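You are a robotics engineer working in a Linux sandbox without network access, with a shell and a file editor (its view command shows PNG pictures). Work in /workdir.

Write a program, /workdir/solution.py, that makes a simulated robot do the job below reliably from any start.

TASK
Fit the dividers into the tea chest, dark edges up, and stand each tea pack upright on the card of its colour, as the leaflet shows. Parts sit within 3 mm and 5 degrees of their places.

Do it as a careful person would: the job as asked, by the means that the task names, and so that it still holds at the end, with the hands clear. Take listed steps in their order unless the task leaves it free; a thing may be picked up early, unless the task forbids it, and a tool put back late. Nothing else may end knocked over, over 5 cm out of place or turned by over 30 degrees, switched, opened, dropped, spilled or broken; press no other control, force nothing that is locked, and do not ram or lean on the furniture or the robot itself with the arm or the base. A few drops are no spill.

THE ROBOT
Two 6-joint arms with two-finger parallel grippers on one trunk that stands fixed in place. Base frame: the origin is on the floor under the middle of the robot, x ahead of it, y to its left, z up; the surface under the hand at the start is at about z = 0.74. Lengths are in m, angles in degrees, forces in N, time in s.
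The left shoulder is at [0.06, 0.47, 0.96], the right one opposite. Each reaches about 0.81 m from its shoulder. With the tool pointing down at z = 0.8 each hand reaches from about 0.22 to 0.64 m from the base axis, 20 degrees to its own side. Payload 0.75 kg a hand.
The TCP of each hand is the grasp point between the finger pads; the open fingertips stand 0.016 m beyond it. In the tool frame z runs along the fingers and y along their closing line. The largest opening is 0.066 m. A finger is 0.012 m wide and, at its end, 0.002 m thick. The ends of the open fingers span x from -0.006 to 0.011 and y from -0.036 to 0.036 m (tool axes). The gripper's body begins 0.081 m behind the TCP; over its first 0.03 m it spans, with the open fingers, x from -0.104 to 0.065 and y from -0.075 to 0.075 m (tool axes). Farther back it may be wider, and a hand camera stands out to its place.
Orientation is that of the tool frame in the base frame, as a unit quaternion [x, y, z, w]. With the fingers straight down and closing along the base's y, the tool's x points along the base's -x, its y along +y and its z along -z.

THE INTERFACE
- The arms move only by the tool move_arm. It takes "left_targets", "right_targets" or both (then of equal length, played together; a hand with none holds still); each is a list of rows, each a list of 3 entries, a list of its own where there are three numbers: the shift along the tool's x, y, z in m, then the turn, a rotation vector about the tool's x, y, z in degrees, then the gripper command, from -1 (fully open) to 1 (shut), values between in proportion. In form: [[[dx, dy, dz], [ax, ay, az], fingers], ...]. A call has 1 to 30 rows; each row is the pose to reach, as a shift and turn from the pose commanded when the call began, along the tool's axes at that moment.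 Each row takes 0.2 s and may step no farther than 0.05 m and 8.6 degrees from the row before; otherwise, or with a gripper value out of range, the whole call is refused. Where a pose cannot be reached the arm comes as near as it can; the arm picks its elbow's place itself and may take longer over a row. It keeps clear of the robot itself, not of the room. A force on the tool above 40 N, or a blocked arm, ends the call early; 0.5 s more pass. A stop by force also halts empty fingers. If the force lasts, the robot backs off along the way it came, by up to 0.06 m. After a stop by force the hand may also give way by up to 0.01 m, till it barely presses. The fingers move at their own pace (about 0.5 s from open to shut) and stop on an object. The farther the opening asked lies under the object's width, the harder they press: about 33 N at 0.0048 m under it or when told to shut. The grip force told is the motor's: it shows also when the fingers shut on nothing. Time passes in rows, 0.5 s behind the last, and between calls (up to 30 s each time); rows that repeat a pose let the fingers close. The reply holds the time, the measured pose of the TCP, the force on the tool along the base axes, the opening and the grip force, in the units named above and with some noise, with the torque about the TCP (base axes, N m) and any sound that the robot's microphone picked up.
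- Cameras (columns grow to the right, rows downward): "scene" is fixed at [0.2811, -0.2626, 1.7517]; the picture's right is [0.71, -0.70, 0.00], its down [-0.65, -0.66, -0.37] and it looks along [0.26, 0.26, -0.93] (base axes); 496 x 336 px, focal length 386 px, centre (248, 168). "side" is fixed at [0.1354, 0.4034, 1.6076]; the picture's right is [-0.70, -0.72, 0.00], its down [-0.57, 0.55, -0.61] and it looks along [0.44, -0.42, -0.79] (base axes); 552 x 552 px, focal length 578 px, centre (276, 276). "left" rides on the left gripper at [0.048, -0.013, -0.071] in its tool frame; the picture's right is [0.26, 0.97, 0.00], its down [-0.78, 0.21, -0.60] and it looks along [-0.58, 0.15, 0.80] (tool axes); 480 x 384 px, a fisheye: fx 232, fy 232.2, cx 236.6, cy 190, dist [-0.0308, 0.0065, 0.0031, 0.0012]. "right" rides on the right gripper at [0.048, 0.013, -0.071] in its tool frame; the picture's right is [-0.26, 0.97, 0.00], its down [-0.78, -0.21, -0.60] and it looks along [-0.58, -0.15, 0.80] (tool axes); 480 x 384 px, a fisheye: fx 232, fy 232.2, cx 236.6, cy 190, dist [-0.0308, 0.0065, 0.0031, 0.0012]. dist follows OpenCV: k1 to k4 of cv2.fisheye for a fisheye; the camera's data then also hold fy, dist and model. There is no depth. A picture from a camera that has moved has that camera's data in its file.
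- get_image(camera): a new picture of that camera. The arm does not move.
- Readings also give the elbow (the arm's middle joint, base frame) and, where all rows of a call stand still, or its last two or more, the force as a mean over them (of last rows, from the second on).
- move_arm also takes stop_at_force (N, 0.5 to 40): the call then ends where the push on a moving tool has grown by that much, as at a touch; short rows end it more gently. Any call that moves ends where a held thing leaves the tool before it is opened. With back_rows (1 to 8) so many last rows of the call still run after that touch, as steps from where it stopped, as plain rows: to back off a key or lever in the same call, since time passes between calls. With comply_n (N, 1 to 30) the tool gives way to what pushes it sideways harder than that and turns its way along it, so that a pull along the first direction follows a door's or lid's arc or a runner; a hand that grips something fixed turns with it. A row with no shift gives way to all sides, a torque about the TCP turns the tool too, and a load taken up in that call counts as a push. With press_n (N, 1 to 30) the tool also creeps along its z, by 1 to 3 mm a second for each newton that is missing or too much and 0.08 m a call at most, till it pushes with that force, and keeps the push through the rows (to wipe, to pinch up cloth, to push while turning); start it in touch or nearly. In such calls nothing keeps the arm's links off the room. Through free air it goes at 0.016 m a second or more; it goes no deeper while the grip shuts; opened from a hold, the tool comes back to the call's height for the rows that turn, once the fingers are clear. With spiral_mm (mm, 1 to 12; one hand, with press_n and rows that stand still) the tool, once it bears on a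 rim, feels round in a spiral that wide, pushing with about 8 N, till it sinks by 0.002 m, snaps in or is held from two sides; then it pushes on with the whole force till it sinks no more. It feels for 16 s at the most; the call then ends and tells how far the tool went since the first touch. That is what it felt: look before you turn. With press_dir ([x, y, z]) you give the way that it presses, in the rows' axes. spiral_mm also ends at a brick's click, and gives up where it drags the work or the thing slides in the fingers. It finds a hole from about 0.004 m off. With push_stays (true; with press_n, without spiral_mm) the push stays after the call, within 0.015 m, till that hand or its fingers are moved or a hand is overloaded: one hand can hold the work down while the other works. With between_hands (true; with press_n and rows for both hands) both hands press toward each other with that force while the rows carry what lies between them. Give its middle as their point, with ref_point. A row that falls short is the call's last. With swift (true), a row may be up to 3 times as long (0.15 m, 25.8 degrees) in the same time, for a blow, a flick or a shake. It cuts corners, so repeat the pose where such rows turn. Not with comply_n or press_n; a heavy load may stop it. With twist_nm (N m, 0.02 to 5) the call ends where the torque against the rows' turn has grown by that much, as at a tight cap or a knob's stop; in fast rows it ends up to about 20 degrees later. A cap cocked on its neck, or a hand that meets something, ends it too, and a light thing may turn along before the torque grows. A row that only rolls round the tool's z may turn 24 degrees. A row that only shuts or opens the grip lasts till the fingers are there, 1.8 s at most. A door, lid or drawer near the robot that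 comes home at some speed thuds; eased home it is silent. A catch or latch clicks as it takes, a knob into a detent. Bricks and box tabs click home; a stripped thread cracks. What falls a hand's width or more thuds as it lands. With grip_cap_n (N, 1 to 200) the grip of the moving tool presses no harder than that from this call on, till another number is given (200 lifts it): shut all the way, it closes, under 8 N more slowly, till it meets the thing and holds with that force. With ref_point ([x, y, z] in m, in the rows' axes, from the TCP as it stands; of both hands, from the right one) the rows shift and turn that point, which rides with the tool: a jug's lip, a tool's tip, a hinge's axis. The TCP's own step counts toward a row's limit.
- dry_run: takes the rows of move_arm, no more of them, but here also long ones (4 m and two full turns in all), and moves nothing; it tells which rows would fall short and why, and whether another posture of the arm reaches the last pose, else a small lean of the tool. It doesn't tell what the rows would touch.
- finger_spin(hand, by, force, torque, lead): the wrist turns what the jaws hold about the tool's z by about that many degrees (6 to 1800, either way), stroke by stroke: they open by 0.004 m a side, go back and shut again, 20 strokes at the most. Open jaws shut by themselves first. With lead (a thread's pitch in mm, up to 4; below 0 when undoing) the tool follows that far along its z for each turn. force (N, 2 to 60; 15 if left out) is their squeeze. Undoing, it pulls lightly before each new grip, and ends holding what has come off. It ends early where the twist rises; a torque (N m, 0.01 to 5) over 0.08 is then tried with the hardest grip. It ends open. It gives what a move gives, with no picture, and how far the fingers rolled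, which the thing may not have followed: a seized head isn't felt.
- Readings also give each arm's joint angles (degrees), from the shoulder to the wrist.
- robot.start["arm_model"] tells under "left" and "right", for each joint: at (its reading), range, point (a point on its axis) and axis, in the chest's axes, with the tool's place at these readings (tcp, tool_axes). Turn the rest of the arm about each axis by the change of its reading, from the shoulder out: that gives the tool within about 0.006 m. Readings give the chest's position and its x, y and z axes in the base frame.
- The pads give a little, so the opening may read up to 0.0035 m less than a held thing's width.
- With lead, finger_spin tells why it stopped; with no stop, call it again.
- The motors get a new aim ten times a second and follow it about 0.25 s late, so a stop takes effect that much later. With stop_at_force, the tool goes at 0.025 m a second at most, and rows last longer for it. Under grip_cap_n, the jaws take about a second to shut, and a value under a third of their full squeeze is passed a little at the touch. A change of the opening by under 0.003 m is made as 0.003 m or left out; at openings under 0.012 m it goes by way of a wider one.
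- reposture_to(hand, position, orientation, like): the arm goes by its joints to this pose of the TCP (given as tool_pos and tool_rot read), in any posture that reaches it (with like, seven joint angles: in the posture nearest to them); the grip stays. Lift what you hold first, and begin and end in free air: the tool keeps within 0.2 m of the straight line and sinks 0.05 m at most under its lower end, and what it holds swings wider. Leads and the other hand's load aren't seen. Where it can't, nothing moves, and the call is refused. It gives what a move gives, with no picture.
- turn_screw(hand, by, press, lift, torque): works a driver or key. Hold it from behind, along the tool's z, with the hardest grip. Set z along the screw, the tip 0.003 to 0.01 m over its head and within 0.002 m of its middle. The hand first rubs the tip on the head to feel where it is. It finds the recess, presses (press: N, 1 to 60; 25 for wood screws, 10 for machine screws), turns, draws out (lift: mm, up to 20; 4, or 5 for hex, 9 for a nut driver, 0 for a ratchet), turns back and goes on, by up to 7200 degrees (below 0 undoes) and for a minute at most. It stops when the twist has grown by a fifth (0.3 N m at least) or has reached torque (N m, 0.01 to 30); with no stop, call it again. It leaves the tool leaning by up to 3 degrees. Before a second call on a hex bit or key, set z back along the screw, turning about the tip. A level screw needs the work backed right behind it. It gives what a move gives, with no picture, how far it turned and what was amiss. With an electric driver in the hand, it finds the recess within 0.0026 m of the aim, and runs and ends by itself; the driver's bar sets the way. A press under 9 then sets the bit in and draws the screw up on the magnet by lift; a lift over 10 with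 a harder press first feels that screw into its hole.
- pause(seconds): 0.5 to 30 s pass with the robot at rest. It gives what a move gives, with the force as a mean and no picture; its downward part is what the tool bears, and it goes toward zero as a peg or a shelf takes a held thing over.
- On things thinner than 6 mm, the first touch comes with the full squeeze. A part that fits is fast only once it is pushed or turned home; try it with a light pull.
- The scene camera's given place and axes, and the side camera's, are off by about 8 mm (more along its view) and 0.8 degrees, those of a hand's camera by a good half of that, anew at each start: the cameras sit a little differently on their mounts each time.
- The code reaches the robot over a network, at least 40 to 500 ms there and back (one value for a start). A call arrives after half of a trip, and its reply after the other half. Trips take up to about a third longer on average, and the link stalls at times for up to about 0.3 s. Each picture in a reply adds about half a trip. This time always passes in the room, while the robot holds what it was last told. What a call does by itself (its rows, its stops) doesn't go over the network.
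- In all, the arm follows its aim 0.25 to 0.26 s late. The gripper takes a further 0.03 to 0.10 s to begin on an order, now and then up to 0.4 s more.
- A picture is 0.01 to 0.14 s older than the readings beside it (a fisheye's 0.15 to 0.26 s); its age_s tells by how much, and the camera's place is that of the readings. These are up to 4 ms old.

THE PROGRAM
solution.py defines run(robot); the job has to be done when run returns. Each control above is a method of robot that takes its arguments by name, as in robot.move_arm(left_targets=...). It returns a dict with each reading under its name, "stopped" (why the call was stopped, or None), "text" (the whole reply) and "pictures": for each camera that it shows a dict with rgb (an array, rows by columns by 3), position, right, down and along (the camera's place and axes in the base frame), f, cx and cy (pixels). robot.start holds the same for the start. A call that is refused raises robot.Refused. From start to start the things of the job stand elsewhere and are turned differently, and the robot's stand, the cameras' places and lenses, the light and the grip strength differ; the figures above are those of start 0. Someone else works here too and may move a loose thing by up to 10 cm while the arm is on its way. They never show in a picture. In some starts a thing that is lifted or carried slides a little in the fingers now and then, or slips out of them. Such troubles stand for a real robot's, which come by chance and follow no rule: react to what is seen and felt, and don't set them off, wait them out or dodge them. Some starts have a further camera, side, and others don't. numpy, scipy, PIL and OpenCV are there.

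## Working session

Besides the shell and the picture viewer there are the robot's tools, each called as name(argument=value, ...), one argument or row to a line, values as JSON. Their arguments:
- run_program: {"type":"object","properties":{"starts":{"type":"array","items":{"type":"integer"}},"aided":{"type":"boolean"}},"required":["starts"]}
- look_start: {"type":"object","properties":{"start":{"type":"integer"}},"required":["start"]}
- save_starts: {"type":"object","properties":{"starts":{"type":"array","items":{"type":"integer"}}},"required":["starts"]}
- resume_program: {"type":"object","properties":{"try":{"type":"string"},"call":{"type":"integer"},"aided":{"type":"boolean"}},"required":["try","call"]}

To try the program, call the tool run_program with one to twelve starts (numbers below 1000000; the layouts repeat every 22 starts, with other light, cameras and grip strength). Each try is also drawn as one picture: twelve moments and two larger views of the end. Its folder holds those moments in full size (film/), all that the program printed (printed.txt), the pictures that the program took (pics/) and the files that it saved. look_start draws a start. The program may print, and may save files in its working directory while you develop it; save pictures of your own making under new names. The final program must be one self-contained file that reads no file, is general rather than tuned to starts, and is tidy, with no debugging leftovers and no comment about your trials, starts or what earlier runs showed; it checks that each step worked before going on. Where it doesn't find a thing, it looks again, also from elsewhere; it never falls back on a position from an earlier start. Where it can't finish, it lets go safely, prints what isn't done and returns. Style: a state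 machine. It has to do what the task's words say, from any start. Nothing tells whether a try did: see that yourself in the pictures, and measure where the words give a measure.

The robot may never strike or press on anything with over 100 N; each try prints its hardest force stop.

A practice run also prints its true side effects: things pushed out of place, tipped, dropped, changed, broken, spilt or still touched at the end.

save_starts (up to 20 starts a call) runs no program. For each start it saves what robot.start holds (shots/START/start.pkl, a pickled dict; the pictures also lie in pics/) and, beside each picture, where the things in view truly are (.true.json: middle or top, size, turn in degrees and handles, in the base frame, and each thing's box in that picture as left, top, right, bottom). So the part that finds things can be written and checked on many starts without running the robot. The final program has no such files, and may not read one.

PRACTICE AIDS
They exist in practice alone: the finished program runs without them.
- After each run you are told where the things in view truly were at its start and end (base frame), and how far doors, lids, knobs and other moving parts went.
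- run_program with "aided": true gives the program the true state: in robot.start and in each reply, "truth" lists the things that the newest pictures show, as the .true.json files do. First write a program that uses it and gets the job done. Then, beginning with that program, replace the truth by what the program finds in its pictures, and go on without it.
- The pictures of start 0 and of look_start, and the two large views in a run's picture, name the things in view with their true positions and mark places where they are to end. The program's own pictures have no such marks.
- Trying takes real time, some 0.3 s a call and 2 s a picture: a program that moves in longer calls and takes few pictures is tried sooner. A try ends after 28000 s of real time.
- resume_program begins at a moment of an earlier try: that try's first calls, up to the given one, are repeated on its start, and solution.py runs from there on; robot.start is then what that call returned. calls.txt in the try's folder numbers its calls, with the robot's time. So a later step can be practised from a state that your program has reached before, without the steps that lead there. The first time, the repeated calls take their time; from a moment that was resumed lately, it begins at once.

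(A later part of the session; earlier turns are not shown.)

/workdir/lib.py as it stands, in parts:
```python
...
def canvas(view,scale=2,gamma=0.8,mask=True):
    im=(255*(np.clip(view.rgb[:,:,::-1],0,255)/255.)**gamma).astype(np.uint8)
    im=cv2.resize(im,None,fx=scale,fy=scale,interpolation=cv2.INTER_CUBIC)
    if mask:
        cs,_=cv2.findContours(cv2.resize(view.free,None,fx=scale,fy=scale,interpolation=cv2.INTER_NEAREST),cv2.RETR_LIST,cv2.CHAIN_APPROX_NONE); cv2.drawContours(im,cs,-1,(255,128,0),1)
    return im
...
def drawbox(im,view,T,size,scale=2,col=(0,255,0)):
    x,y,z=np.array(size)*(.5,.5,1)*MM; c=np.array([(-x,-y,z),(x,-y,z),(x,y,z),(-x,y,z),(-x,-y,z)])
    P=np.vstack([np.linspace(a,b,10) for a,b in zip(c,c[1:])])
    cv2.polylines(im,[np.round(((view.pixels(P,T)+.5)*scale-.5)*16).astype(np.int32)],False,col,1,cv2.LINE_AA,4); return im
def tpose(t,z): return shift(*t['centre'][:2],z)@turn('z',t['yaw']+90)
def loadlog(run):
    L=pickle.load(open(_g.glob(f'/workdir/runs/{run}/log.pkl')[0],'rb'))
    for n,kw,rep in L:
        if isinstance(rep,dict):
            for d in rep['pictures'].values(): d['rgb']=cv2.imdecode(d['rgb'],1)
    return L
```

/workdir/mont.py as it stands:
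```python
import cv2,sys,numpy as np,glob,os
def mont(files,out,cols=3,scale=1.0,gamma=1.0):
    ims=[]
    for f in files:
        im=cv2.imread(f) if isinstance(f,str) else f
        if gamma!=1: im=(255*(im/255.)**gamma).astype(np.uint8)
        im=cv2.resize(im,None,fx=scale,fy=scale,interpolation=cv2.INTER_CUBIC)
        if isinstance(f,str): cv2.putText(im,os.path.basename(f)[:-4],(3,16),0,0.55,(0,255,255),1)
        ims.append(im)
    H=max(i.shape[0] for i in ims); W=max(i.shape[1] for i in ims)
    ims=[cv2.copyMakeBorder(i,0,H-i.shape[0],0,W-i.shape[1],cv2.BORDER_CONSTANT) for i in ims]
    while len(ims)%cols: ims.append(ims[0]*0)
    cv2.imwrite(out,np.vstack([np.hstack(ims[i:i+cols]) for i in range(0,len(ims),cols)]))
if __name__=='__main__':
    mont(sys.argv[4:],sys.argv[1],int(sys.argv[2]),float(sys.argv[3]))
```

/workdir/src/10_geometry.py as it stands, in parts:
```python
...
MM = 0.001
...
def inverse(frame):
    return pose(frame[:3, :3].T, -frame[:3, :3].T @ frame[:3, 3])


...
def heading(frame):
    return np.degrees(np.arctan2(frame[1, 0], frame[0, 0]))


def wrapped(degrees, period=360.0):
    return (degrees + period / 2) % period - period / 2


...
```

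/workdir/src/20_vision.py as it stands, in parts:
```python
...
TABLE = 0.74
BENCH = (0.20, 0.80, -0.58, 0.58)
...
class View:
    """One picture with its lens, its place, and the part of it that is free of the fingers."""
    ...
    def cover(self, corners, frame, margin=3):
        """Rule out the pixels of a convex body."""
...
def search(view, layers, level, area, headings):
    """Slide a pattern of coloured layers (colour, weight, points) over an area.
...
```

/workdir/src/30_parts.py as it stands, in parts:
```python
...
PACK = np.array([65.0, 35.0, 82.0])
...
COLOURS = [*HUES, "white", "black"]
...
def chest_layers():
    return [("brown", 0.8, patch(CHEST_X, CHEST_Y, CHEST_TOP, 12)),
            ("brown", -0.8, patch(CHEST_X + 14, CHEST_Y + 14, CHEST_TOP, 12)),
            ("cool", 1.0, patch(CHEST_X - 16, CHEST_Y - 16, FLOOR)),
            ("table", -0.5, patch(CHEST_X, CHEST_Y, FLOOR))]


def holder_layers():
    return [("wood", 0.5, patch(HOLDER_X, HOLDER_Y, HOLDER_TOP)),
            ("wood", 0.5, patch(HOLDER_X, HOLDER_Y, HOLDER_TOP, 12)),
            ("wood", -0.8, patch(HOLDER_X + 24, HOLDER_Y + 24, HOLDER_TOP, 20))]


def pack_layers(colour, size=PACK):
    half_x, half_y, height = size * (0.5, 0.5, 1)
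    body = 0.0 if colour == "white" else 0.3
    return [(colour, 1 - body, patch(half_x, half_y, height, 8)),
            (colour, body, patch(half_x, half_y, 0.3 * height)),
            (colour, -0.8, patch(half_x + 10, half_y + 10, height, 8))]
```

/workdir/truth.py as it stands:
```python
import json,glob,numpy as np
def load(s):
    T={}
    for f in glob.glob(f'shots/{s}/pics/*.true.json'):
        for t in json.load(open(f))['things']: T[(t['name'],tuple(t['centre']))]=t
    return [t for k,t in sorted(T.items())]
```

run_program(
  starts=[0,1,2,3,4,5,6,7,9,10,11,13],
  aided=true,
)

```text
start 0: the program crashed; ended at 6 s after 4 calls; force stops 0; side effects: none; picture: runs/007_start0/film.png
truly, at the start (base frame, m): long divider middle [0.591, 0.281, 0.773], turned -82.0 degrees; short divider middle [0.413, 0.256, 0.773], turned -82.0 degrees; short divider middle [0.472, 0.265, 0.773], turned -82.0 degrees; short divider middle [0.531, 0.273, 0.773], turned -82.0 degrees; black tea pack middle [0.608, -0.383, 0.785], turned -82.0 degrees; blue tea pack middle [0.486, -0.233, 0.785], turned -86.0 degrees; green tea pack middle [0.699, -0.289, 0.785], turned -86.0 degrees; yellow tea pack middle [0.507, -0.396, 0.785], turned -83.0 degrees; red tea pack middle [0.587, -0.22, 0.785], turned -85.0 degrees; orange tea pack middle [0.688, -0.207, 0.785], turned -84.0 degrees; purple tea pack middle [0.497, -0.315, 0.785], turned -81.0 degrees; white tea pack middle [0.618, -0.302, 0.785], turned -94.0 degrees; divider holder middle [0.502, 0.269, 0.753], turned -82.0 degrees; divider tray middle [0.522, 0.271, 0.746], turned -82.0 degrees; tea chest middle [0.516, -0.015, 0.77], turned -83.0 degrees
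truly, at the end (base frame, m): long divider middle [0.591, 0.281, 0.773], turned -82.0 degrees; short divider middle [0.413, 0.256, 0.773], turned -82.0 degrees; short divider middle [0.472, 0.265, 0.773], turned -82.0 degrees; short divider middle [0.531, 0.273, 0.773], turned -82.0 degrees; black tea pack middle [0.608, -0.383, 0.785], turned -82.0 degrees; blue tea pack middle [0.486, -0.233, 0.785], turned -86.0 degrees; green tea pack middle [0.699, -0.289, 0.785], turned -86.0 degrees; yellow tea pack middle [0.507, -0.396, 0.785], turned -83.0 degrees; red tea pack middle [0.587, -0.22, 0.785], turned -85.0 degrees; orange tea pack middle [0.688, -0.207, 0.785], turned -84.0 degrees; purple tea pack middle [0.497, -0.315, 0.785], turned -81.0 degrees; white tea pack middle [0.618, -0.302, 0.785], turned -94.0 degrees; breakfast tray middle [0.364, 0.742, 0.749], turned -83.0 degrees; cocoa drink box middle [0.319, -0.841, 0.757], turned 9.0 degrees; raisin box middle [0.443, -0.825, 0.75], turned 5.0 degrees
Traceback (most recent call last):
  File "solution.py", line 703, in run
    try: _run(REC)
         ~~~~^^^^^
  File "solution.py", line 675, in run
    C=tp(T,'tea chest',0.8)
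  File "solution.py", line 664, in tp
    def tp(T,n,z): t=T[n]; return shift(*t['centre'][:2],z)@turn('z',t['yaw']+90)
                     ~^^^
KeyError: 'tea chest'

start 1: the program crashed; ended at 5 s after 4 calls; force stops 0; side effects: none; picture: runs/007_start1/film.png
truly, at the start (base frame, m): long divider middle [0.628, 0.297, 0.773], turned -92.0 degrees; short divider middle [0.448, 0.303, 0.773], turned -92.0 degrees; short divider middle [0.508, 0.301, 0.773], turned -92.0 degrees; short divider middle [0.568, 0.299, 0.773], turned -92.0 degrees; black tea pack middle [0.536, -0.372, 0.785], turned -91.0 degrees; blue tea pack middle [0.439, -0.205, 0.785], turned -95.0 degrees; green tea pack middle [0.64, -0.294, 0.785], turned -95.0 degrees; yellow tea pack middle [0.434, -0.369, 0.785], turned -92.0 degrees; red tea pack middle [0.541, -0.208, 0.785], turned -94.0 degrees; orange tea pack middle [0.643, -0.212, 0.785], turned -93.0 degrees; purple tea pack middle [0.437, -0.287, 0.785], turned -90.0 degrees; white tea pack middle [0.539, -0.29, 0.785], turned -89.0 degrees; tea chest middle [0.503, 0.006, 0.77], turned -92.0 degrees; divider holder middle [0.538, 0.3, 0.753], turned -92.0 degrees; divider tray middle [0.558, 0.299, 0.746], turned -92.0 degrees; tea tray middle [0.539, -0.29, 0.746], turned -92.0 degrees
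truly, at the end (base frame, m): long divider middle [0.628, 0.297, 0.773], turned -92.0 degrees; short divider middle [0.448, 0.303, 0.773], turned -92.0 degrees; short divider middle [0.508, 0.301, 0.773], turned -92.0 degrees; short divider middle [0.568, 0.299, 0.773], turned -92.0 degrees; black tea pack middle [0.536, -0.372, 0.785], turned -91.0 degrees; blue tea pack middle [0.439, -0.205, 0.785], turned -95.0 degrees; green tea pack middle [0.64, -0.294, 0.785], turned -95.0 degrees; yellow tea pack middle [0.434, -0.369, 0.785], turned -92.0 degrees; red tea pack middle [0.541, -0.208, 0.785], turned -94.0 degrees; orange tea pack middle [0.643, -0.212, 0.785], turned -93.0 degrees; purple tea pack middle [0.437, -0.287, 0.785], turned -90.0 degrees; white tea pack middle [0.539, -0.29, 0.785], turned -89.0 degrees; cocoa drink box middle [0.177, -0.779, 0.757], turned 0.0 degrees; raisin box middle [0.302, -0.783, 0.75], turned -4.0 degrees; cheese pack middle [0.417, -0.787, 0.75], turned -1.0 degrees; breakfast tray middle [0.473, 0.777, 0.749], turned -92.0 degrees
Traceback (most recent call last):
  File "solution.py", line 703, in run
    try: _run(REC)
         ~~~~^^^^^
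  File "solution.py", line 675, in run
    C=tp(T,'tea chest',0.8)
  File "solution.py", line 664, in tp
    def tp(T,n,z): t=T[n]; return shift(*t['centre'][:2],z)@turn('z',t['yaw']+90)
                     ~^^^
KeyError: 'tea chest'

start 2: the program crashed; ended at 6 s after 4 calls; force stops 0; side effects: none; picture: runs/007_start2/film.png
truly, at the start (base frame, m): long divider middle [0.647, 0.193, 0.773], turned -101.0 degrees; short divider middle [0.47, 0.227, 0.773], turned -101.0 degrees; short divider middle [0.529, 0.216, 0.773], turned -101.0 degrees; short divider middle [0.588, 0.204, 0.773], turned -101.0 degrees; black tea pack middle [0.478, -0.457, 0.785], turned -98.0 degrees; blue tea pack middle [0.404, -0.278, 0.785], turned -102.0 degrees; green tea pack middle [0.592, -0.392, 0.785], turned -102.0 degrees; yellow tea pack middle [0.377, -0.44, 0.785], turned -99.0 degrees; red tea pack middle [0.504, -0.295, 0.785], turned -101.0 degrees; orange tea pack middle [0.605, -0.311, 0.785], turned -100.0 degrees; purple tea pack middle [0.39, -0.359, 0.785], turned -97.0 degrees; white tea pack middle [0.503, -0.365, 0.785], turned 45.0 degrees; tea tray middle [0.491, -0.376, 0.746], turned -99.0 degrees; tea chest middle [0.494, -0.077, 0.77], turned -99.0 degrees; divider holder middle [0.558, 0.21, 0.753], turned -101.0 degrees
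truly, at the end (base frame, m): long divider middle [0.647, 0.193, 0.773], turned -101.0 degrees; short divider middle [0.47, 0.227, 0.773], turned -101.0 degrees; short divider middle [0.529, 0.216, 0.773], turned -101.0 degrees; short divider middle [0.588, 0.204, 0.773], turned -101.0 degrees; black tea pack middle [0.478, -0.457, 0.785], turned -98.0 degrees; blue tea pack middle [0.404, -0.278, 0.785], turned -102.0 degrees; green tea pack middle [0.592, -0.392, 0.785], turned -102.0 degrees; yellow tea pack middle [0.377, -0.44, 0.785], turned -99.0 degrees; red tea pack middle [0.504, -0.295, 0.785], turned -101.0 degrees; orange tea pack middle [0.605, -0.311, 0.785], turned -100.0 degrees; purple tea pack middle [0.39, -0.359, 0.785], turned -97.0 degrees; white tea pack middle [0.503, -0.365, 0.785], turned 45.0 degrees; raisin box middle [0.193, -0.834, 0.75], turned -11.0 degrees; cocoa drink box middle [0.07, -0.813, 0.757], turned -7.0 degrees; cheese pack middle [0.306, -0.852, 0.75], turned -8.0 degrees; tea tray middle [0.491, -0.376, 0.746], turned -99.0 degrees
Traceback (most recent call last):
  File "solution.py", line 703, in run
    try: _run(REC)
         ~~~~^^^^^
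  File "solution.py", line 675, in run
    C=tp(T,'tea chest',0.8)
  File "solution.py", line 664, in tp
    def tp(T,n,z): t=T[n]; return shift(*t['centre'][:2],z)@turn('z',t['yaw']+90)
                     ~^^^
KeyError: 'tea chest'

start 3: the program crashed; ended at 4 s after 4 calls; force stops 0; side effects: none; picture: runs/007_start3/film.png
truly, at the start (base frame, m): long divider middle [0.55, 0.304, 0.773], turned -76.0 degrees; short divider middle [0.375, 0.26, 0.773], turned -76.0 degrees; short divider middle [0.433, 0.275, 0.773], turned -76.0 degrees; short divider middle [0.492, 0.289, 0.773], turned -76.0 degrees; black tea pack middle [0.645, -0.385, 0.785], turned -76.0 degrees; blue tea pack middle [0.51, -0.248, 0.785], turned -80.0 degrees; green tea pack middle [0.727, -0.282, 0.785], turned -80.0 degrees; yellow tea pack middle [0.546, -0.408, 0.785], turned -77.0 degrees; red tea pack middle [0.609, -0.225, 0.785], turned -79.0 degrees; orange tea pack middle [0.708, -0.202, 0.785], turned -78.0 degrees; purple tea pack middle [0.528, -0.328, 0.785], turned -75.0 degrees; white tea pack middle [0.627, -0.305, 0.785], turned -74.0 degrees; cocoa drink box middle [0.402, -0.869, 0.757], turned 15.0 degrees; raisin box middle [0.524, -0.841, 0.75], turned 11.0 degrees; divider holder middle [0.463, 0.282, 0.753], turned -76.0 degrees; divider tray middle [0.482, 0.287, 0.746], turned -76.0 degrees
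truly, at the end (base frame, m): long divider middle [0.55, 0.304, 0.773], turned -76.0 degrees; short divider middle [0.375, 0.26, 0.773], turned -76.0 degrees; short divider middle [0.433, 0.275, 0.773], turned -76.0 degrees; short divider middle [0.492, 0.289, 0.773], turned -76.0 degrees; black tea pack middle [0.645, -0.385, 0.785], turned -76.0 degrees; blue tea pack middle [0.51, -0.248, 0.785], turned -80.0 degrees; green tea pack middle [0.727, -0.282, 0.785], turned -80.0 degrees; yellow tea pack middle [0.546, -0.408, 0.785], turned -77.0 degrees; red tea pack middle [0.609, -0.225, 0.785], turned -79.0 degrees; orange tea pack middle [0.708, -0.202, 0.785], turned -78.0 degrees; purple tea pack middle [0.528, -0.328, 0.785], turned -75.0 degrees; white tea pack middle [0.627, -0.305, 0.785], turned -74.0 degrees; breakfast tray middle [0.293, 0.711, 0.749], turned -77.0 degrees; cocoa drink box middle [0.402, -0.869, 0.757], turned 15.0 degrees
Traceback (most recent call last):
  File "solution.py", line 703, in run
    try: _run(REC)
         ~~~~^^^^^
  File "solution.py", line 675, in run
    C=tp(T,'tea chest',0.8)
  File "solution.py", line 664, in tp
    def tp(T,n,z): t=T[n]; return shift(*t['centre'][:2],z)@turn('z',t['yaw']+90)
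                     ~^^^
KeyError: 'tea chest'

start 4: the program crashed; ended at 4 s after 4 calls; force stops 0; side effects: none; picture: runs/007_start4/film.png
truly, at the start (base frame, m): long divider middle [0.58, 0.294, 0.773], turned -78.0 degrees; short divider middle [0.403, 0.258, 0.773], turned -78.0 degrees; short divider middle [0.462, 0.27, 0.773], turned -78.0 degrees; short divider middle [0.521, 0.282, 0.773], turned -78.0 degrees; black tea pack middle [0.628, -0.374, 0.785], turned -80.0 degrees; blue tea pack middle [0.501, -0.229, 0.785], turned -84.0 degrees; green tea pack middle [0.715, -0.277, 0.785], turned -84.0 degrees; yellow tea pack middle [0.528, -0.391, 0.785], turned -81.0 degrees; red tea pack middle [0.601, -0.213, 0.785], turned -83.0 degrees; orange tea pack middle [0.702, -0.196, 0.785], turned -82.0 degrees; purple tea pack middle [0.514, -0.31, 0.785], turned -79.0 degrees; white tea pack middle [0.615, -0.293, 0.785], turned -78.0 degrees; divider holder middle [0.492, 0.276, 0.753], turned -78.0 degrees; tea chest middle [0.522, -0.01, 0.77], turned -81.0 degrees; divider tray middle [0.511, 0.28, 0.746], turned -78.0 degrees; cocoa drink box middle [0.357, -0.844, 0.757], turned 11.0 degrees
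truly, at the end (base frame, m): long divider middle [0.58, 0.294, 0.773], turned -78.0 degrees; short divider middle [0.403, 0.258, 0.773], turned -78.0 degrees; short divider middle [0.462, 0.27, 0.773], turned -78.0 degrees; short divider middle [0.521, 0.282, 0.773], turned -78.0 degrees; black tea pack middle [0.628, -0.374, 0.785], turned -80.0 degrees; blue tea pack middle [0.501, -0.229, 0.785], turned -84.0 degrees; green tea pack middle [0.715, -0.277, 0.785], turned -84.0 degrees; yellow tea pack middle [0.528, -0.391, 0.785], turned -81.0 degrees; red tea pack middle [0.601, -0.213, 0.785], turned -83.0 degrees; orange tea pack middle [0.702, -0.196, 0.785], turned -82.0 degrees; purple tea pack middle [0.514, -0.31, 0.785], turned -79.0 degrees; white tea pack middle [0.615, -0.293, 0.785], turned -78.0 degrees; breakfast tray middle [0.34, 0.74, 0.749], turned -81.0 degrees; cocoa drink box middle [0.357, -0.844, 0.757], turned 11.0 degrees; raisin box middle [0.48, -0.823, 0.75], turned 7.0 degrees
Traceback (most recent call last):
  File "solution.py", line 703, in run
    try: _run(REC)
         ~~~~^^^^^
  File "solution.py", line 675, in run
    C=tp(T,'tea chest',0.8)
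  File "solution.py", line 664, in tp
    def tp(T,n,z): t=T[n]; return shift(*t['centre'][:2],z)@turn('z',t['yaw']+90)
                     ~^^^
KeyError: 'tea chest'

start 5: the program crashed; ended at 6 s after 4 calls; force stops 0; side effects: none; picture: runs/007_start5/film.png
truly, at the start (base frame, m): long divider middle [0.648, 0.236, 0.773], turned -96.0 degrees; short divider middle [0.469, 0.255, 0.773], turned -96.0 degrees; short divider middle [0.529, 0.248, 0.773], turned -96.0 degrees; short divider middle [0.588, 0.242, 0.773], turned -96.0 degrees; black tea pack middle [0.507, -0.425, 0.785], turned -95.0 degrees; blue tea pack middle [0.423, -0.251, 0.785], turned -99.0 degrees; green tea pack middle [0.617, -0.354, 0.785], turned -99.0 degrees; yellow tea pack middle [0.406, -0.414, 0.785], turned -96.0 degrees; red tea pack middle [0.525, -0.262, 0.785], turned -98.0 degrees; orange tea pack middle [0.626, -0.273, 0.785], turned -97.0 degrees; purple tea pack middle [0.414, -0.333, 0.785], turned -94.0 degrees; white tea pack middle [0.516, -0.343, 0.785], turned -93.0 degrees; tea tray middle [0.516, -0.343, 0.746], turned -96.0 degrees; tea chest middle [0.502, -0.045, 0.77], turned -96.0 degrees; divider holder middle [0.559, 0.245, 0.753], turned -96.0 degrees; divider tray middle [0.578, 0.243, 0.746], turned -96.0 degrees
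truly, at the end (base frame, m): long divider middle [0.648, 0.236, 0.773], turned -96.0 degrees; short divider middle [0.469, 0.255, 0.773], turned -96.0 degrees; short divider middle [0.529, 0.248, 0.773], turned -96.0 degrees; short divider middle [0.588, 0.242, 0.773], turned -96.0 degrees; black tea pack middle [0.507, -0.425, 0.785], turned -95.0 degrees; blue tea pack middle [0.423, -0.251, 0.785], turned -99.0 degrees; green tea pack middle [0.617, -0.354, 0.785], turned -99.0 degrees; yellow tea pack middle [0.406, -0.414, 0.785], turned -96.0 degrees; red tea pack middle [0.525, -0.262, 0.785], turned -98.0 degrees; orange tea pack middle [0.626, -0.273, 0.785], turned -97.0 degrees; purple tea pack middle [0.414, -0.333, 0.785], turned -94.0 degrees; white tea pack middle [0.516, -0.343, 0.785], turned -93.0 degrees; raisin box middle [0.244, -0.817, 0.75], turned -8.0 degrees; cocoa drink box middle [0.12, -0.804, 0.757], turned -4.0 degrees; cheese pack middle [0.358, -0.829, 0.75], turned -5.0 degrees; breakfast tray middle [0.529, 0.726, 0.749], turned -96.0 degrees
Traceback (most recent call last):
  File "solution.py", line 703, in run
    try: _run(REC)
         ~~~~^^^^^
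  File "solution.py", line 675, in run
    C=tp(T,'tea chest',0.8)
  File "solution.py", line 664, in tp
    def tp(T,n,z): t=T[n]; return shift(*t['centre'][:2],z)@turn('z',t['yaw']+90)
                     ~^^^
KeyError: 'tea chest'

start 6: the program crashed; ended at 6 s after 4 calls; force stops 0; side effects: none; picture: runs/007_start6/film.png
truly, at the start (base frame, m): long divider middle [0.647, 0.24, 0.773], turned -95.0 degrees; short divider middle [0.467, 0.256, 0.773], turned -95.0 degrees; short divider middle [0.527, 0.25, 0.773], turned -95.0 degrees; short divider middle [0.587, 0.245, 0.773], turned -95.0 degrees; black tea pack middle [0.517, -0.423, 0.785], turned -94.0 degrees; blue tea pack middle [0.43, -0.251, 0.785], turned -98.0 degrees; green tea pack middle [0.626, -0.351, 0.785], turned -98.0 degrees; yellow tea pack middle [0.416, -0.414, 0.785], turned -95.0 degrees; red tea pack middle [0.532, -0.26, 0.785], turned -97.0 degrees; orange tea pack middle [0.633, -0.269, 0.785], turned -96.0 degrees; purple tea pack middle [0.423, -0.333, 0.785], turned -93.0 degrees; white tea pack middle [0.525, -0.342, 0.785], turned -92.0 degrees; tea chest middle [0.506, -0.044, 0.77], turned -95.0 degrees; divider holder middle [0.557, 0.248, 0.753], turned -95.0 degrees; tea tray middle [0.525, -0.342, 0.746], turned -95.0 degrees; divider tray middle [0.577, 0.246, 0.746], turned -95.0 degrees
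truly, at the end (base frame, m): long divider middle [0.647, 0.24, 0.773], turned -95.0 degrees; short divider middle [0.467, 0.256, 0.773], turned -95.0 degrees; short divider middle [0.527, 0.25, 0.773], turned -95.0 degrees; short divider middle [0.587, 0.245, 0.773], turned -95.0 degrees; black tea pack middle [0.517, -0.423, 0.785], turned -94.0 degrees; blue tea pack middle [0.43, -0.251, 0.785], turned -98.0 degrees; green tea pack middle [0.626, -0.351, 0.785], turned -98.0 degrees; yellow tea pack middle [0.416, -0.414, 0.785], turned -95.0 degrees; red tea pack middle [0.532, -0.26, 0.785], turned -97.0 degrees; orange tea pack middle [0.633, -0.269, 0.785], turned -96.0 degrees; purple tea pack middle [0.423, -0.333, 0.785], turned -93.0 degrees; white tea pack middle [0.525, -0.342, 0.785], turned -92.0 degrees; cocoa drink box middle [0.136, -0.809, 0.757], turned -3.0 degrees; raisin box middle [0.261, -0.82, 0.75], turned -7.0 degrees; breakfast tray middle [0.52, 0.728, 0.749], turned -95.0 degrees
Traceback (most recent call last):
  File "solution.py", line 703, in run
    try: _run(REC)
         ~~~~^^^^^
  File "solution.py", line 675, in run
    C=tp(T,'tea chest',0.8)
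  File "solution.py", line 664, in tp
    def tp(T,n,z): t=T[n]; return shift(*t['centre'][:2],z)@turn('z',t['yaw']+90)
                     ~^^^
KeyError: 'tea chest'

start 7: the program crashed; ended at 6 s after 4 calls; force stops 0; side effects: none; picture: runs/007_start7/film.png
truly, at the start (base frame, m): long divider middle [0.696, 0.295, 0.773], turned -100.0 degrees; short divider middle [0.518, 0.327, 0.773], turned -100.0 degrees; short divider middle [0.578, 0.317, 0.773], turned -100.0 degrees; short divider middle [0.637, 0.306, 0.773], turned -100.0 degrees; black tea pack middle [0.507, -0.354, 0.785], turned -99.0 degrees; blue tea pack middle [0.436, -0.174, 0.785], turned -103.0 degrees; green tea pack middle [0.622, -0.291, 0.785], turned -103.0 degrees; yellow tea pack middle [0.407, -0.335, 0.785], turned -100.0 degrees; red tea pack middle [0.537, -0.192, 0.785], turned -102.0 degrees; orange tea pack middle [0.637, -0.21, 0.785], turned -101.0 degrees; purple tea pack middle [0.422, -0.255, 0.785], turned -98.0 degrees; white tea pack middle [0.496, -0.276, 0.785], turned 18.0 degrees; tea chest middle [0.53, 0.025, 0.77], turned -100.0 degrees; divider holder middle [0.607, 0.311, 0.753], turned -100.0 degrees; divider tray middle [0.627, 0.308, 0.746], turned -100.0 degrees
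truly, at the end (base frame, m): long divider middle [0.696, 0.295, 0.773], turned -100.0 degrees; short divider middle [0.518, 0.327, 0.773], turned -100.0 degrees; short divider middle [0.578, 0.317, 0.773], turned -100.0 degrees; short divider middle [0.637, 0.306, 0.773], turned -100.0 degrees; black tea pack middle [0.507, -0.354, 0.785], turned -99.0 degrees; blue tea pack middle [0.436, -0.174, 0.785], turned -103.0 degrees; green tea pack middle [0.622, -0.291, 0.785], turned -103.0 degrees; yellow tea pack middle [0.407, -0.335, 0.785], turned -100.0 degrees; red tea pack middle [0.537, -0.192, 0.785], turned -102.0 degrees; orange tea pack middle [0.637, -0.21, 0.785], turned -101.0 degrees; purple tea pack middle [0.422, -0.255, 0.785], turned -98.0 degrees; white tea pack middle [0.496, -0.276, 0.785], turned 18.0 degrees; raisin box middle [0.217, -0.726, 0.75], turned -12.0 degrees; cocoa drink box middle [0.094, -0.704, 0.757], turned -8.0 degrees; cheese pack middle [0.33, -0.746, 0.75], turned -9.0 degrees
Traceback (most recent call last):
  File "solution.py", line 703, in run
    try: _run(REC)
         ~~~~^^^^^
  File "solution.py", line 675, in run
    C=tp(T,'tea chest',0.8)
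  File "solution.py", line 664, in tp
    def tp(T,n,z): t=T[n]; return shift(*t['centre'][:2],z)@turn('z',t['yaw']+90)
                     ~^^^
KeyError: 'tea chest'

start 9: the program crashed; ended at 6 s after 4 calls; force stops 0; side effects: none; picture: runs/007_start9/film.png
truly, at the start (base frame, m): long divider middle [0.635, 0.322, 0.773], turned -94.0 degrees; short divider middle [0.455, 0.333, 0.773], turned -94.0 degrees; short divider middle [0.515, 0.329, 0.773], turned -94.0 degrees; short divider middle [0.575, 0.326, 0.773], turned -94.0 degrees; black tea pack middle [0.536, -0.364, 0.785], turned -92.0 degrees; blue tea pack middle [0.442, -0.195, 0.785], turned -96.0 degrees; green tea pack middle [0.642, -0.287, 0.785], turned -96.0 degrees; yellow tea pack middle [0.434, -0.359, 0.785], turned -93.0 degrees; red tea pack middle [0.544, -0.2, 0.785], turned -95.0 degrees; orange tea pack middle [0.646, -0.205, 0.785], turned -94.0 degrees; purple tea pack middle [0.438, -0.277, 0.785], turned -91.0 degrees; white tea pack middle [0.559, -0.303, 0.785], turned 85.0 degrees; divider holder middle [0.545, 0.328, 0.753], turned -94.0 degrees; divider tray middle [0.565, 0.326, 0.746], turned -94.0 degrees; tea chest middle [0.509, 0.015, 0.77], turned -93.0 degrees; tea tray middle [0.54, -0.282, 0.746], turned -93.0 degrees
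truly, at the end (base frame, m): long divider middle [0.635, 0.322, 0.773], turned -94.0 degrees; short divider middle [0.455, 0.333, 0.773], turned -94.0 degrees; short divider middle [0.515, 0.329, 0.773], turned -94.0 degrees; short divider middle [0.575, 0.326, 0.773], turned -94.0 degrees; black tea pack middle [0.536, -0.364, 0.785], turned -92.0 degrees; blue tea pack middle [0.442, -0.195, 0.785], turned -96.0 degrees; green tea pack middle [0.642, -0.287, 0.785], turned -96.0 degrees; yellow tea pack middle [0.434, -0.359, 0.785], turned -93.0 degrees; red tea pack middle [0.544, -0.2, 0.785], turned -95.0 degrees; orange tea pack middle [0.646, -0.205, 0.785], turned -94.0 degrees; purple tea pack middle [0.438, -0.277, 0.785], turned -91.0 degrees; white tea pack middle [0.559, -0.303, 0.785], turned 85.0 degrees; cocoa drink box middle [0.171, -0.765, 0.757], turned -1.0 degrees; raisin box middle [0.296, -0.771, 0.75], turned -5.0 degrees; cheese pack middle [0.411, -0.777, 0.75], turned -2.0 degrees; breakfast tray middle [0.491, 0.786, 0.749], turned -93.0 degrees
Traceback (most recent call last):
  File "solution.py", line 703, in run
    try: _run(REC)
         ~~~~^^^^^
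  File "solution.py", line 675, in run
    C=tp(T,'tea chest',0.8)
  File "solution.py", line 664, in tp
    def tp(T,n,z): t=T[n]; return shift(*t['centre'][:2],z)@turn('z',t['yaw']+90)
                     ~^^^
KeyError: 'tea chest'

start 10: the program crashed; ended at 4 s after 4 calls; force stops 0; side effects: none; picture: runs/007_start10/film.png
truly, at the start (base frame, m): long divider middle [0.63, 0.312, 0.773], turned -87.0 degrees; short divider middle [0.45, 0.303, 0.773], turned -87.0 degrees; short divider middle [0.51, 0.306, 0.773], turned -87.0 degrees; short divider middle [0.57, 0.309, 0.773], turned -87.0 degrees; black tea pack middle [0.593, -0.363, 0.785], turned -86.0 degrees; blue tea pack middle [0.483, -0.204, 0.785], turned -90.0 degrees; green tea pack middle [0.691, -0.276, 0.785], turned -90.0 degrees; yellow tea pack middle [0.491, -0.368, 0.785], turned -87.0 degrees; red tea pack middle [0.585, -0.199, 0.785], turned -89.0 degrees; orange tea pack middle [0.687, -0.194, 0.785], turned -88.0 degrees; purple tea pack middle [0.487, -0.286, 0.785], turned -85.0 degrees; white tea pack middle [0.6, -0.274, 0.785], turned -102.0 degrees; cocoa drink box middle [0.269, -0.797, 0.757], turned 5.0 degrees; raisin box middle [0.394, -0.791, 0.75], turned 1.0 degrees; cheese pack middle [0.509, -0.785, 0.75], turned 4.0 degrees; tea chest middle [0.53, 0.012, 0.77], turned -87.0 degrees
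truly, at the end (base frame, m): long divider middle [0.63, 0.312, 0.773], turned -87.0 degrees; short divider middle [0.45, 0.303, 0.773], turned -87.0 degrees; short divider middle [0.51, 0.306, 0.773], turned -87.0 degrees; short divider middle [0.57, 0.309, 0.773], turned -87.0 degrees; black tea pack middle [0.593, -0.363, 0.785], turned -86.0 degrees; blue tea pack middle [0.483, -0.204, 0.785], turned -90.0 degrees; green tea pack middle [0.691, -0.276, 0.785], turned -90.0 degrees; yellow tea pack middle [0.491, -0.368, 0.785], turned -87.0 degrees; red tea pack middle [0.585, -0.199, 0.785], turned -89.0 degrees; orange tea pack middle [0.687, -0.194, 0.785], turned -88.0 degrees; purple tea pack middle [0.487, -0.286, 0.785], turned -85.0 degrees; white tea pack middle [0.6, -0.274, 0.785], turned -102.0 degrees; cocoa drink box middle [0.269, -0.797, 0.757], turned 5.0 degrees; raisin box middle [0.394, -0.791, 0.75], turned 1.0 degrees; breakfast tray middle [0.437, 0.778, 0.749], turned -87.0 degrees; cheese pack middle [0.509, -0.785, 0.75], turned 4.0 degrees
Traceback (most recent call last):
  File "solution.py", line 703, in run
    try: _run(REC)
         ~~~~^^^^^
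  File "solution.py", line 675, in run
    C=tp(T,'tea chest',0.8)
  File "solution.py", line 664, in tp
    def tp(T,n,z): t=T[n]; return shift(*t['centre'][:2],z)@turn('z',t['yaw']+90)
                     ~^^^
KeyError: 'tea chest'

start 11: the program crashed; ended at 6 s after 4 calls; force stops 0; side effects: none; picture: runs/007_start11/film.png
truly, at the start (base frame, m): long divider middle [0.602, 0.33, 0.773], turned -87.0 degrees; short divider middle [0.422, 0.321, 0.773], turned -87.0 degrees; short divider middle [0.482, 0.324, 0.773], turned -87.0 degrees; short divider middle [0.542, 0.327, 0.773], turned -87.0 degrees; black tea pack middle [0.56, -0.344, 0.785], turned -87.0 degrees; blue tea pack middle [0.453, -0.183, 0.785], turned -91.0 degrees; green tea pack middle [0.659, -0.259, 0.785], turned -91.0 degrees; yellow tea pack middle [0.458, -0.347, 0.785], turned -88.0 degrees; red tea pack middle [0.555, -0.18, 0.785], turned -90.0 degrees; orange tea pack middle [0.657, -0.177, 0.785], turned -89.0 degrees; purple tea pack middle [0.455, -0.265, 0.785], turned -86.0 degrees; white tea pack middle [0.557, -0.262, 0.785], turned -85.0 degrees; raisin box middle [0.368, -0.773, 0.75], turned 1.0 degrees; cheese pack middle [0.483, -0.767, 0.75], turned 4.0 degrees; cocoa drink box middle [0.243, -0.78, 0.757], turned 5.0 degrees; tea chest middle [0.502, 0.03, 0.77], turned -87.0 degrees
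truly, at the end (base frame, m): long divider middle [0.602, 0.33, 0.773], turned -87.0 degrees; short divider middle [0.422, 0.321, 0.773], turned -87.0 degrees; short divider middle [0.482, 0.324, 0.773], turned -87.0 degrees; short divider middle [0.542, 0.327, 0.773], turned -87.0 degrees; black tea pack middle [0.56, -0.344, 0.785], turned -87.0 degrees; blue tea pack middle [0.453, -0.183, 0.785], turned -91.0 degrees; green tea pack middle [0.659, -0.259, 0.785], turned -91.0 degrees; yellow tea pack middle [0.458, -0.347, 0.785], turned -88.0 degrees; red tea pack middle [0.555, -0.18, 0.785], turned -90.0 degrees; orange tea pack middle [0.657, -0.177, 0.785], turned -89.0 degrees; purple tea pack middle [0.455, -0.265, 0.785], turned -86.0 degrees; white tea pack middle [0.557, -0.262, 0.785], turned -85.0 degrees; cocoa drink box middle [0.243, -0.78, 0.757], turned 5.0 degrees; raisin box middle [0.368, -0.773, 0.75], turned 1.0 degrees; breakfast tray middle [0.408, 0.796, 0.749], turned -87.0 degrees; cheese pack middle [0.483, -0.767, 0.75], turned 4.0 degrees
Traceback (most recent call last):
  File "solution.py", line 703, in run
    try: _run(REC)
         ~~~~^^^^^
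  File "solution.py", line 675, in run
    C=tp(T,'tea chest',0.8)
  File "solution.py", line 664, in tp
    def tp(T,n,z): t=T[n]; return shift(*t['centre'][:2],z)@turn('z',t['yaw']+90)
                     ~^^^
KeyError: 'tea chest'

start 13: the program crashed; ended at 6 s after 4 calls; force stops 0; side effects: none; picture: runs/007_start13/film.png
truly, at the start (base frame, m): long divider middle [0.639, 0.325, 0.773], turned -90.0 degrees; short divider middle [0.459, 0.326, 0.773], turned -90.0 degrees; short divider middle [0.519, 0.326, 0.773], turned -90.0 degrees; short divider middle [0.579, 0.326, 0.773], turned -90.0 degrees; black tea pack middle [0.574, -0.383, 0.785], turned -89.0 degrees; blue tea pack middle [0.472, -0.219, 0.785], turned -93.0 degrees; green tea pack middle [0.676, -0.301, 0.785], turned -93.0 degrees; yellow tea pack middle [0.472, -0.383, 0.785], turned -90.0 degrees; red tea pack middle [0.574, -0.219, 0.785], turned -92.0 degrees; orange tea pack middle [0.676, -0.219, 0.785], turned -91.0 degrees; purple tea pack middle [0.472, -0.301, 0.785], turned -88.0 degrees; white tea pack middle [0.574, -0.301, 0.785], turned -87.0 degrees; tea chest middle [0.529, -0.006, 0.77], turned -90.0 degrees; divider holder middle [0.549, 0.326, 0.753], turned -90.0 degrees; divider tray middle [0.569, 0.326, 0.746], turned -90.0 degrees; tea tray middle [0.574, -0.301, 0.746], turned -90.0 degrees
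truly, at the end (base frame, m): long divider middle [0.639, 0.325, 0.773], turned -90.0 degrees; short divider middle [0.459, 0.326, 0.773], turned -90.0 degrees; short divider middle [0.519, 0.326, 0.773], turned -90.0 degrees; short divider middle [0.579, 0.326, 0.773], turned -90.0 degrees; black tea pack middle [0.574, -0.383, 0.785], turned -89.0 degrees; blue tea pack middle [0.472, -0.219, 0.785], turned -93.0 degrees; green tea pack middle [0.676, -0.301, 0.785], turned -93.0 degrees; yellow tea pack middle [0.472, -0.383, 0.785], turned -90.0 degrees; red tea pack middle [0.574, -0.219, 0.785], turned -92.0 degrees; orange tea pack middle [0.676, -0.219, 0.785], turned -91.0 degrees; purple tea pack middle [0.472, -0.301, 0.785], turned -88.0 degrees; white tea pack middle [0.574, -0.301, 0.785], turned -87.0 degrees; cocoa drink box middle [0.228, -0.8, 0.757], turned 2.0 degrees; raisin box middle [0.353, -0.801, 0.75], turned -2.0 degrees; cheese pack middle [0.468, -0.801, 0.75], turned 1.0 degrees; breakfast tray middle [0.476, 0.764, 0.749], turned -90.0 degrees
Traceback (most recent call last):
  File "solution.py", line 703, in run
    try: _run(REC)
         ~~~~^^^^^
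  File "solution.py", line 675, in run
    C=tp(T,'tea chest',0.8)
  File "solution.py", line 664, in tp
    def tp(T,n,z): t=T[n]; return shift(*t['centre'][:2],z)@turn('z',t['yaw']+90)
                     ~^^^
KeyError: 'tea chest'
```

```bash
cd /workdir && cat > t_scene.py <<'E'
from lib import *
import truth,glob
ims=[]
def corners(size): return np.array([(x,y,z) for x in(-.5,.5) for y in(-.5,.5) for z in(0,1)])*size*MM
for r in sorted(glob.glob('runs/007_*')):
  s=int(r.split('start')[1]); L=loadlog(r[5:]); print(s,L[2][2]['left_tool_pos'],L[2][2]['right_tool_pos'],L[2][2]['right_tool_rot'])
  for n,kw,rep in L:
    if n!='get_image': continue
    d=rep['pictures'][kw['camera']]
    v=View(d); T={t['name']:t for t in truth.load(s)}; out=f"   {kw['camera'][:2]} "; im=canvas(v,1,mask=False)
    for name,Ly,z,hs,size in [('tea chest',chest_layers(),TABLE,range(-90,90,5),(172,208,60)),('divider holder',holder_layers(),TABLE+.004,range(-90,90,5),(220,120,18))]+[(c+' tea pack',pack_layers(c),TABLE+.004,range(-90,90,10),PACK) for c in COLOURS]:
        F,sc=search(v,Ly,z,BENCH,hs); drawbox(im,v,F,size,1)
        if 'pack' not in name: v.cover(corners(size),F)
        if name in T:
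            e=inverse(tpose(T[name],z))@F; dd=np.linalg.norm(e[:2,3])*1000
            out+=f"{name[:3]} {sc:.2f}{'/%.0f!!'%dd if dd>35 else ''}{'/a%.0f'%wrapped(heading(e),180) if abs(wrapped(heading(e),180))>7 else ''} "
    print(out); ims.append(im)
mont(ims,'v/m.png',5,0.75)
E
time python3 t_scene.py
```

```text
0 [0.2205, 0.6189, 0.9966] [0.2202, -0.6191, 0.9973] [-0.002, 1.0, 0.003, -0.005]
   sc tea 0.81 div 0.50/78!!/a87 red 0.73 ora 0.71 yel 0.49 gre 0.76 blu 0.81 pur 0.79 whi 0.86 bla 0.60 
   si tea 0.73/282!! div 0.48 red 0.46/a-85 ora 0.51 yel 0.40/355!! gre 0.55 blu 0.41/281!! pur 0.38/294!!/a-79 whi 0.83 bla 0.49 
1 [0.2202, 0.6194, 0.9971] [0.2209, -0.6184, 0.997] [-0.001, 1.0, 0.006, -0.006]
   sc tea 0.86 div 0.54 red 0.64 ora 0.63 yel 0.52 gre 0.59 blu 0.70 pur 0.69 whi 0.89 bla 0.69 
   si tea 0.68/39!! div 0.46 red 0.47/a74 ora 0.62 yel 0.58 gre 0.60 blu 0.54 pur 0.70 whi 0.90 bla 0.61 
10 [0.2202, 0.6186, 0.9966] [0.2209, -0.6194, 0.9969] [0.0, 1.0, 0.006, -0.006]
   sc tea 0.88 red 0.74 ora 0.71 yel 0.54 gre 0.80 blu 0.81 pur 0.78 whi 0.89 bla 0.62 
   si tea 0.44/a87 red 0.57 ora 0.60 yel 0.44/a37 gre 0.58 blu 0.60 pur 0.52 whi 0.87 bla 0.58 
11 [0.2212, 0.6192, 0.9977] [0.2208, -0.6195, 0.9974] [0.0, 1.0, 0.004, -0.006]
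   sc tea 0.89 red 0.74 ora 0.70 yel 0.58 gre 0.78 blu 0.81 pur 0.79 whi 0.87 bla 0.63 
   si tea 0.45/216!!/a-38 red 0.28/178!!/a30 ora 0.60 yel 0.41/a38 gre 0.60 blu 0.45/165!! pur 0.32/185!!/a-34 whi 0.69 bla 0.57 
13 [0.2211, 0.6195, 0.9973] [0.2204, -0.6192, 0.9971] [0.001, 1.0, 0.007, -0.006]
   sc tea 0.91 div 0.53 red 0.68 ora 0.66 yel 0.50/a-80 gre 0.76 blu 0.79 pur 0.75/a8 whi 0.87 bla 0.61 
   si tea 0.61 div 0.49/98!!/a-90 red 0.59 ora 0.60 yel 0.44/39!!/a-50 gre 0.60 blu 0.61 pur 0.65 whi 0.85 bla 0.61/204!!/a79 
2 [0.2206, 0.6186, 0.9974] [0.2206, -0.6187, 0.9966] [-0.002, 1.0, 0.007, -0.007]
   sc tea 0.89 div 0.55 red 0.59 ora 0.65 yel 0.55 gre 0.65 blu 0.70 pur 0.69 whi 0.90 bla 0.66 
   si tea 0.64/295!! div 0.48/43!! red 0.58/a-79 ora 0.66/a10 yel 0.44/386!! gre 0.50 blu 0.35/312!! pur 0.34/326!!/a-83 whi 0.77 bla 0.48/a8 
3 [0.2207, 0.6192, 0.9975] [0.2209, -0.6202, 0.9971] [0.002, 1.0, 0.005, -0.005]
   sc div 0.50/99!!/a-89 red 0.77 ora 0.76 yel 0.51 gre 0.80 blu 0.83 pur 0.76 whi 0.88 bla 0.59 
   si div 0.50/74!!/a-89 red 0.58 ora 0.61 yel 0.54 gre 0.59 blu 0.60 pur 0.57 whi 0.91 bla 0.59 
4 [0.2207, 0.619, 0.9973] [0.2208, -0.6204, 0.9978] [-0.001, 1.0, 0.006, -0.007]
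   sc tea 0.82 div 0.51/79!!/a88 red 0.68 ora 0.62 yel 0.49/a11 gre 0.80 blu 0.78 pur 0.79 whi 0.91 bla 0.63 
   si tea 0.64/59!! div 0.54/89!!/a88 red 0.34/a73 ora 0.60 yel 0.53 gre 0.60 blu 0.36/53!! pur 0.62 whi 0.91 bla 0.57/361!!/a-30 
5 [0.2205, 0.6197, 0.9969] [0.2215, -0.6195, 0.9974] [-0.002, 1.0, 0.004, -0.006]
   sc tea 0.80 div 0.62 red 0.60 ora 0.64 yel 0.53/a-74 gre 0.67 blu 0.65 pur 0.66 whi 0.86 bla 0.62 
   si tea 0.53 div 0.44/40!! red 0.57 ora 0.59/a37 yel 0.57/a-44 gre 0.51 blu 0.42/a-11 pur 0.32/48!!/a34 whi 0.49 bla 0.54/128!!/a85 
6 [0.2212, 0.6191, 0.9969] [0.2205, -0.6184, 0.9969] [0.0, 1.0, 0.005, -0.006]
   sc tea 0.89 div 0.51 red 0.62 ora 0.65 yel 0.57 gre 0.67 blu 0.65 pur 0.71 whi 0.90 bla 0.66 
   si tea 0.63 div 0.48 red 0.60 ora 0.60 yel 0.59 gre 0.62 blu 0.62 pur 0.68 whi 0.91 bla 0.62 
7 [0.2212, 0.6192, 0.997] [0.2206, -0.6195, 0.9974] [0.0, 1.0, 0.004, -0.006]
   sc tea 0.82 div 0.52 red 0.72 ora 0.67 yel 0.52 gre 0.80 blu 0.80 pur 0.80 whi 0.89 bla 0.59 
   si tea 0.67/283!! div 0.52 red 0.50/a-88 ora 0.59/a11 yel 0.46/357!! gre 0.58 blu 0.44/285!! pur 0.40/296!!/a-62 whi 0.63/449!!/a-38 bla 0.55 
9 [0.2204, 0.6186, 0.9974] [0.2208, -0.6192, 0.9965] [-0.002, 1.0, 0.006, -0.005]
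   sc tea 0.90 div 0.51/89!!/a89 red 0.68 ora 0.63/37!! yel 0.51 gre 0.71 blu 0.79 pur 0.74 whi 0.87 bla 0.62 
   si tea 0.63/254!! div 0.50 red 0.51/42!!/a-55 ora 0.63 yel 0.42/386!! gre 0.55/36!! blu 0.39/313!! pur 0.33/329!!/a-89 whi 0.75 bla 0.63/892!!/a82 
real	1m13.774s
user	1m13.866s
sys	0m0.804s
```

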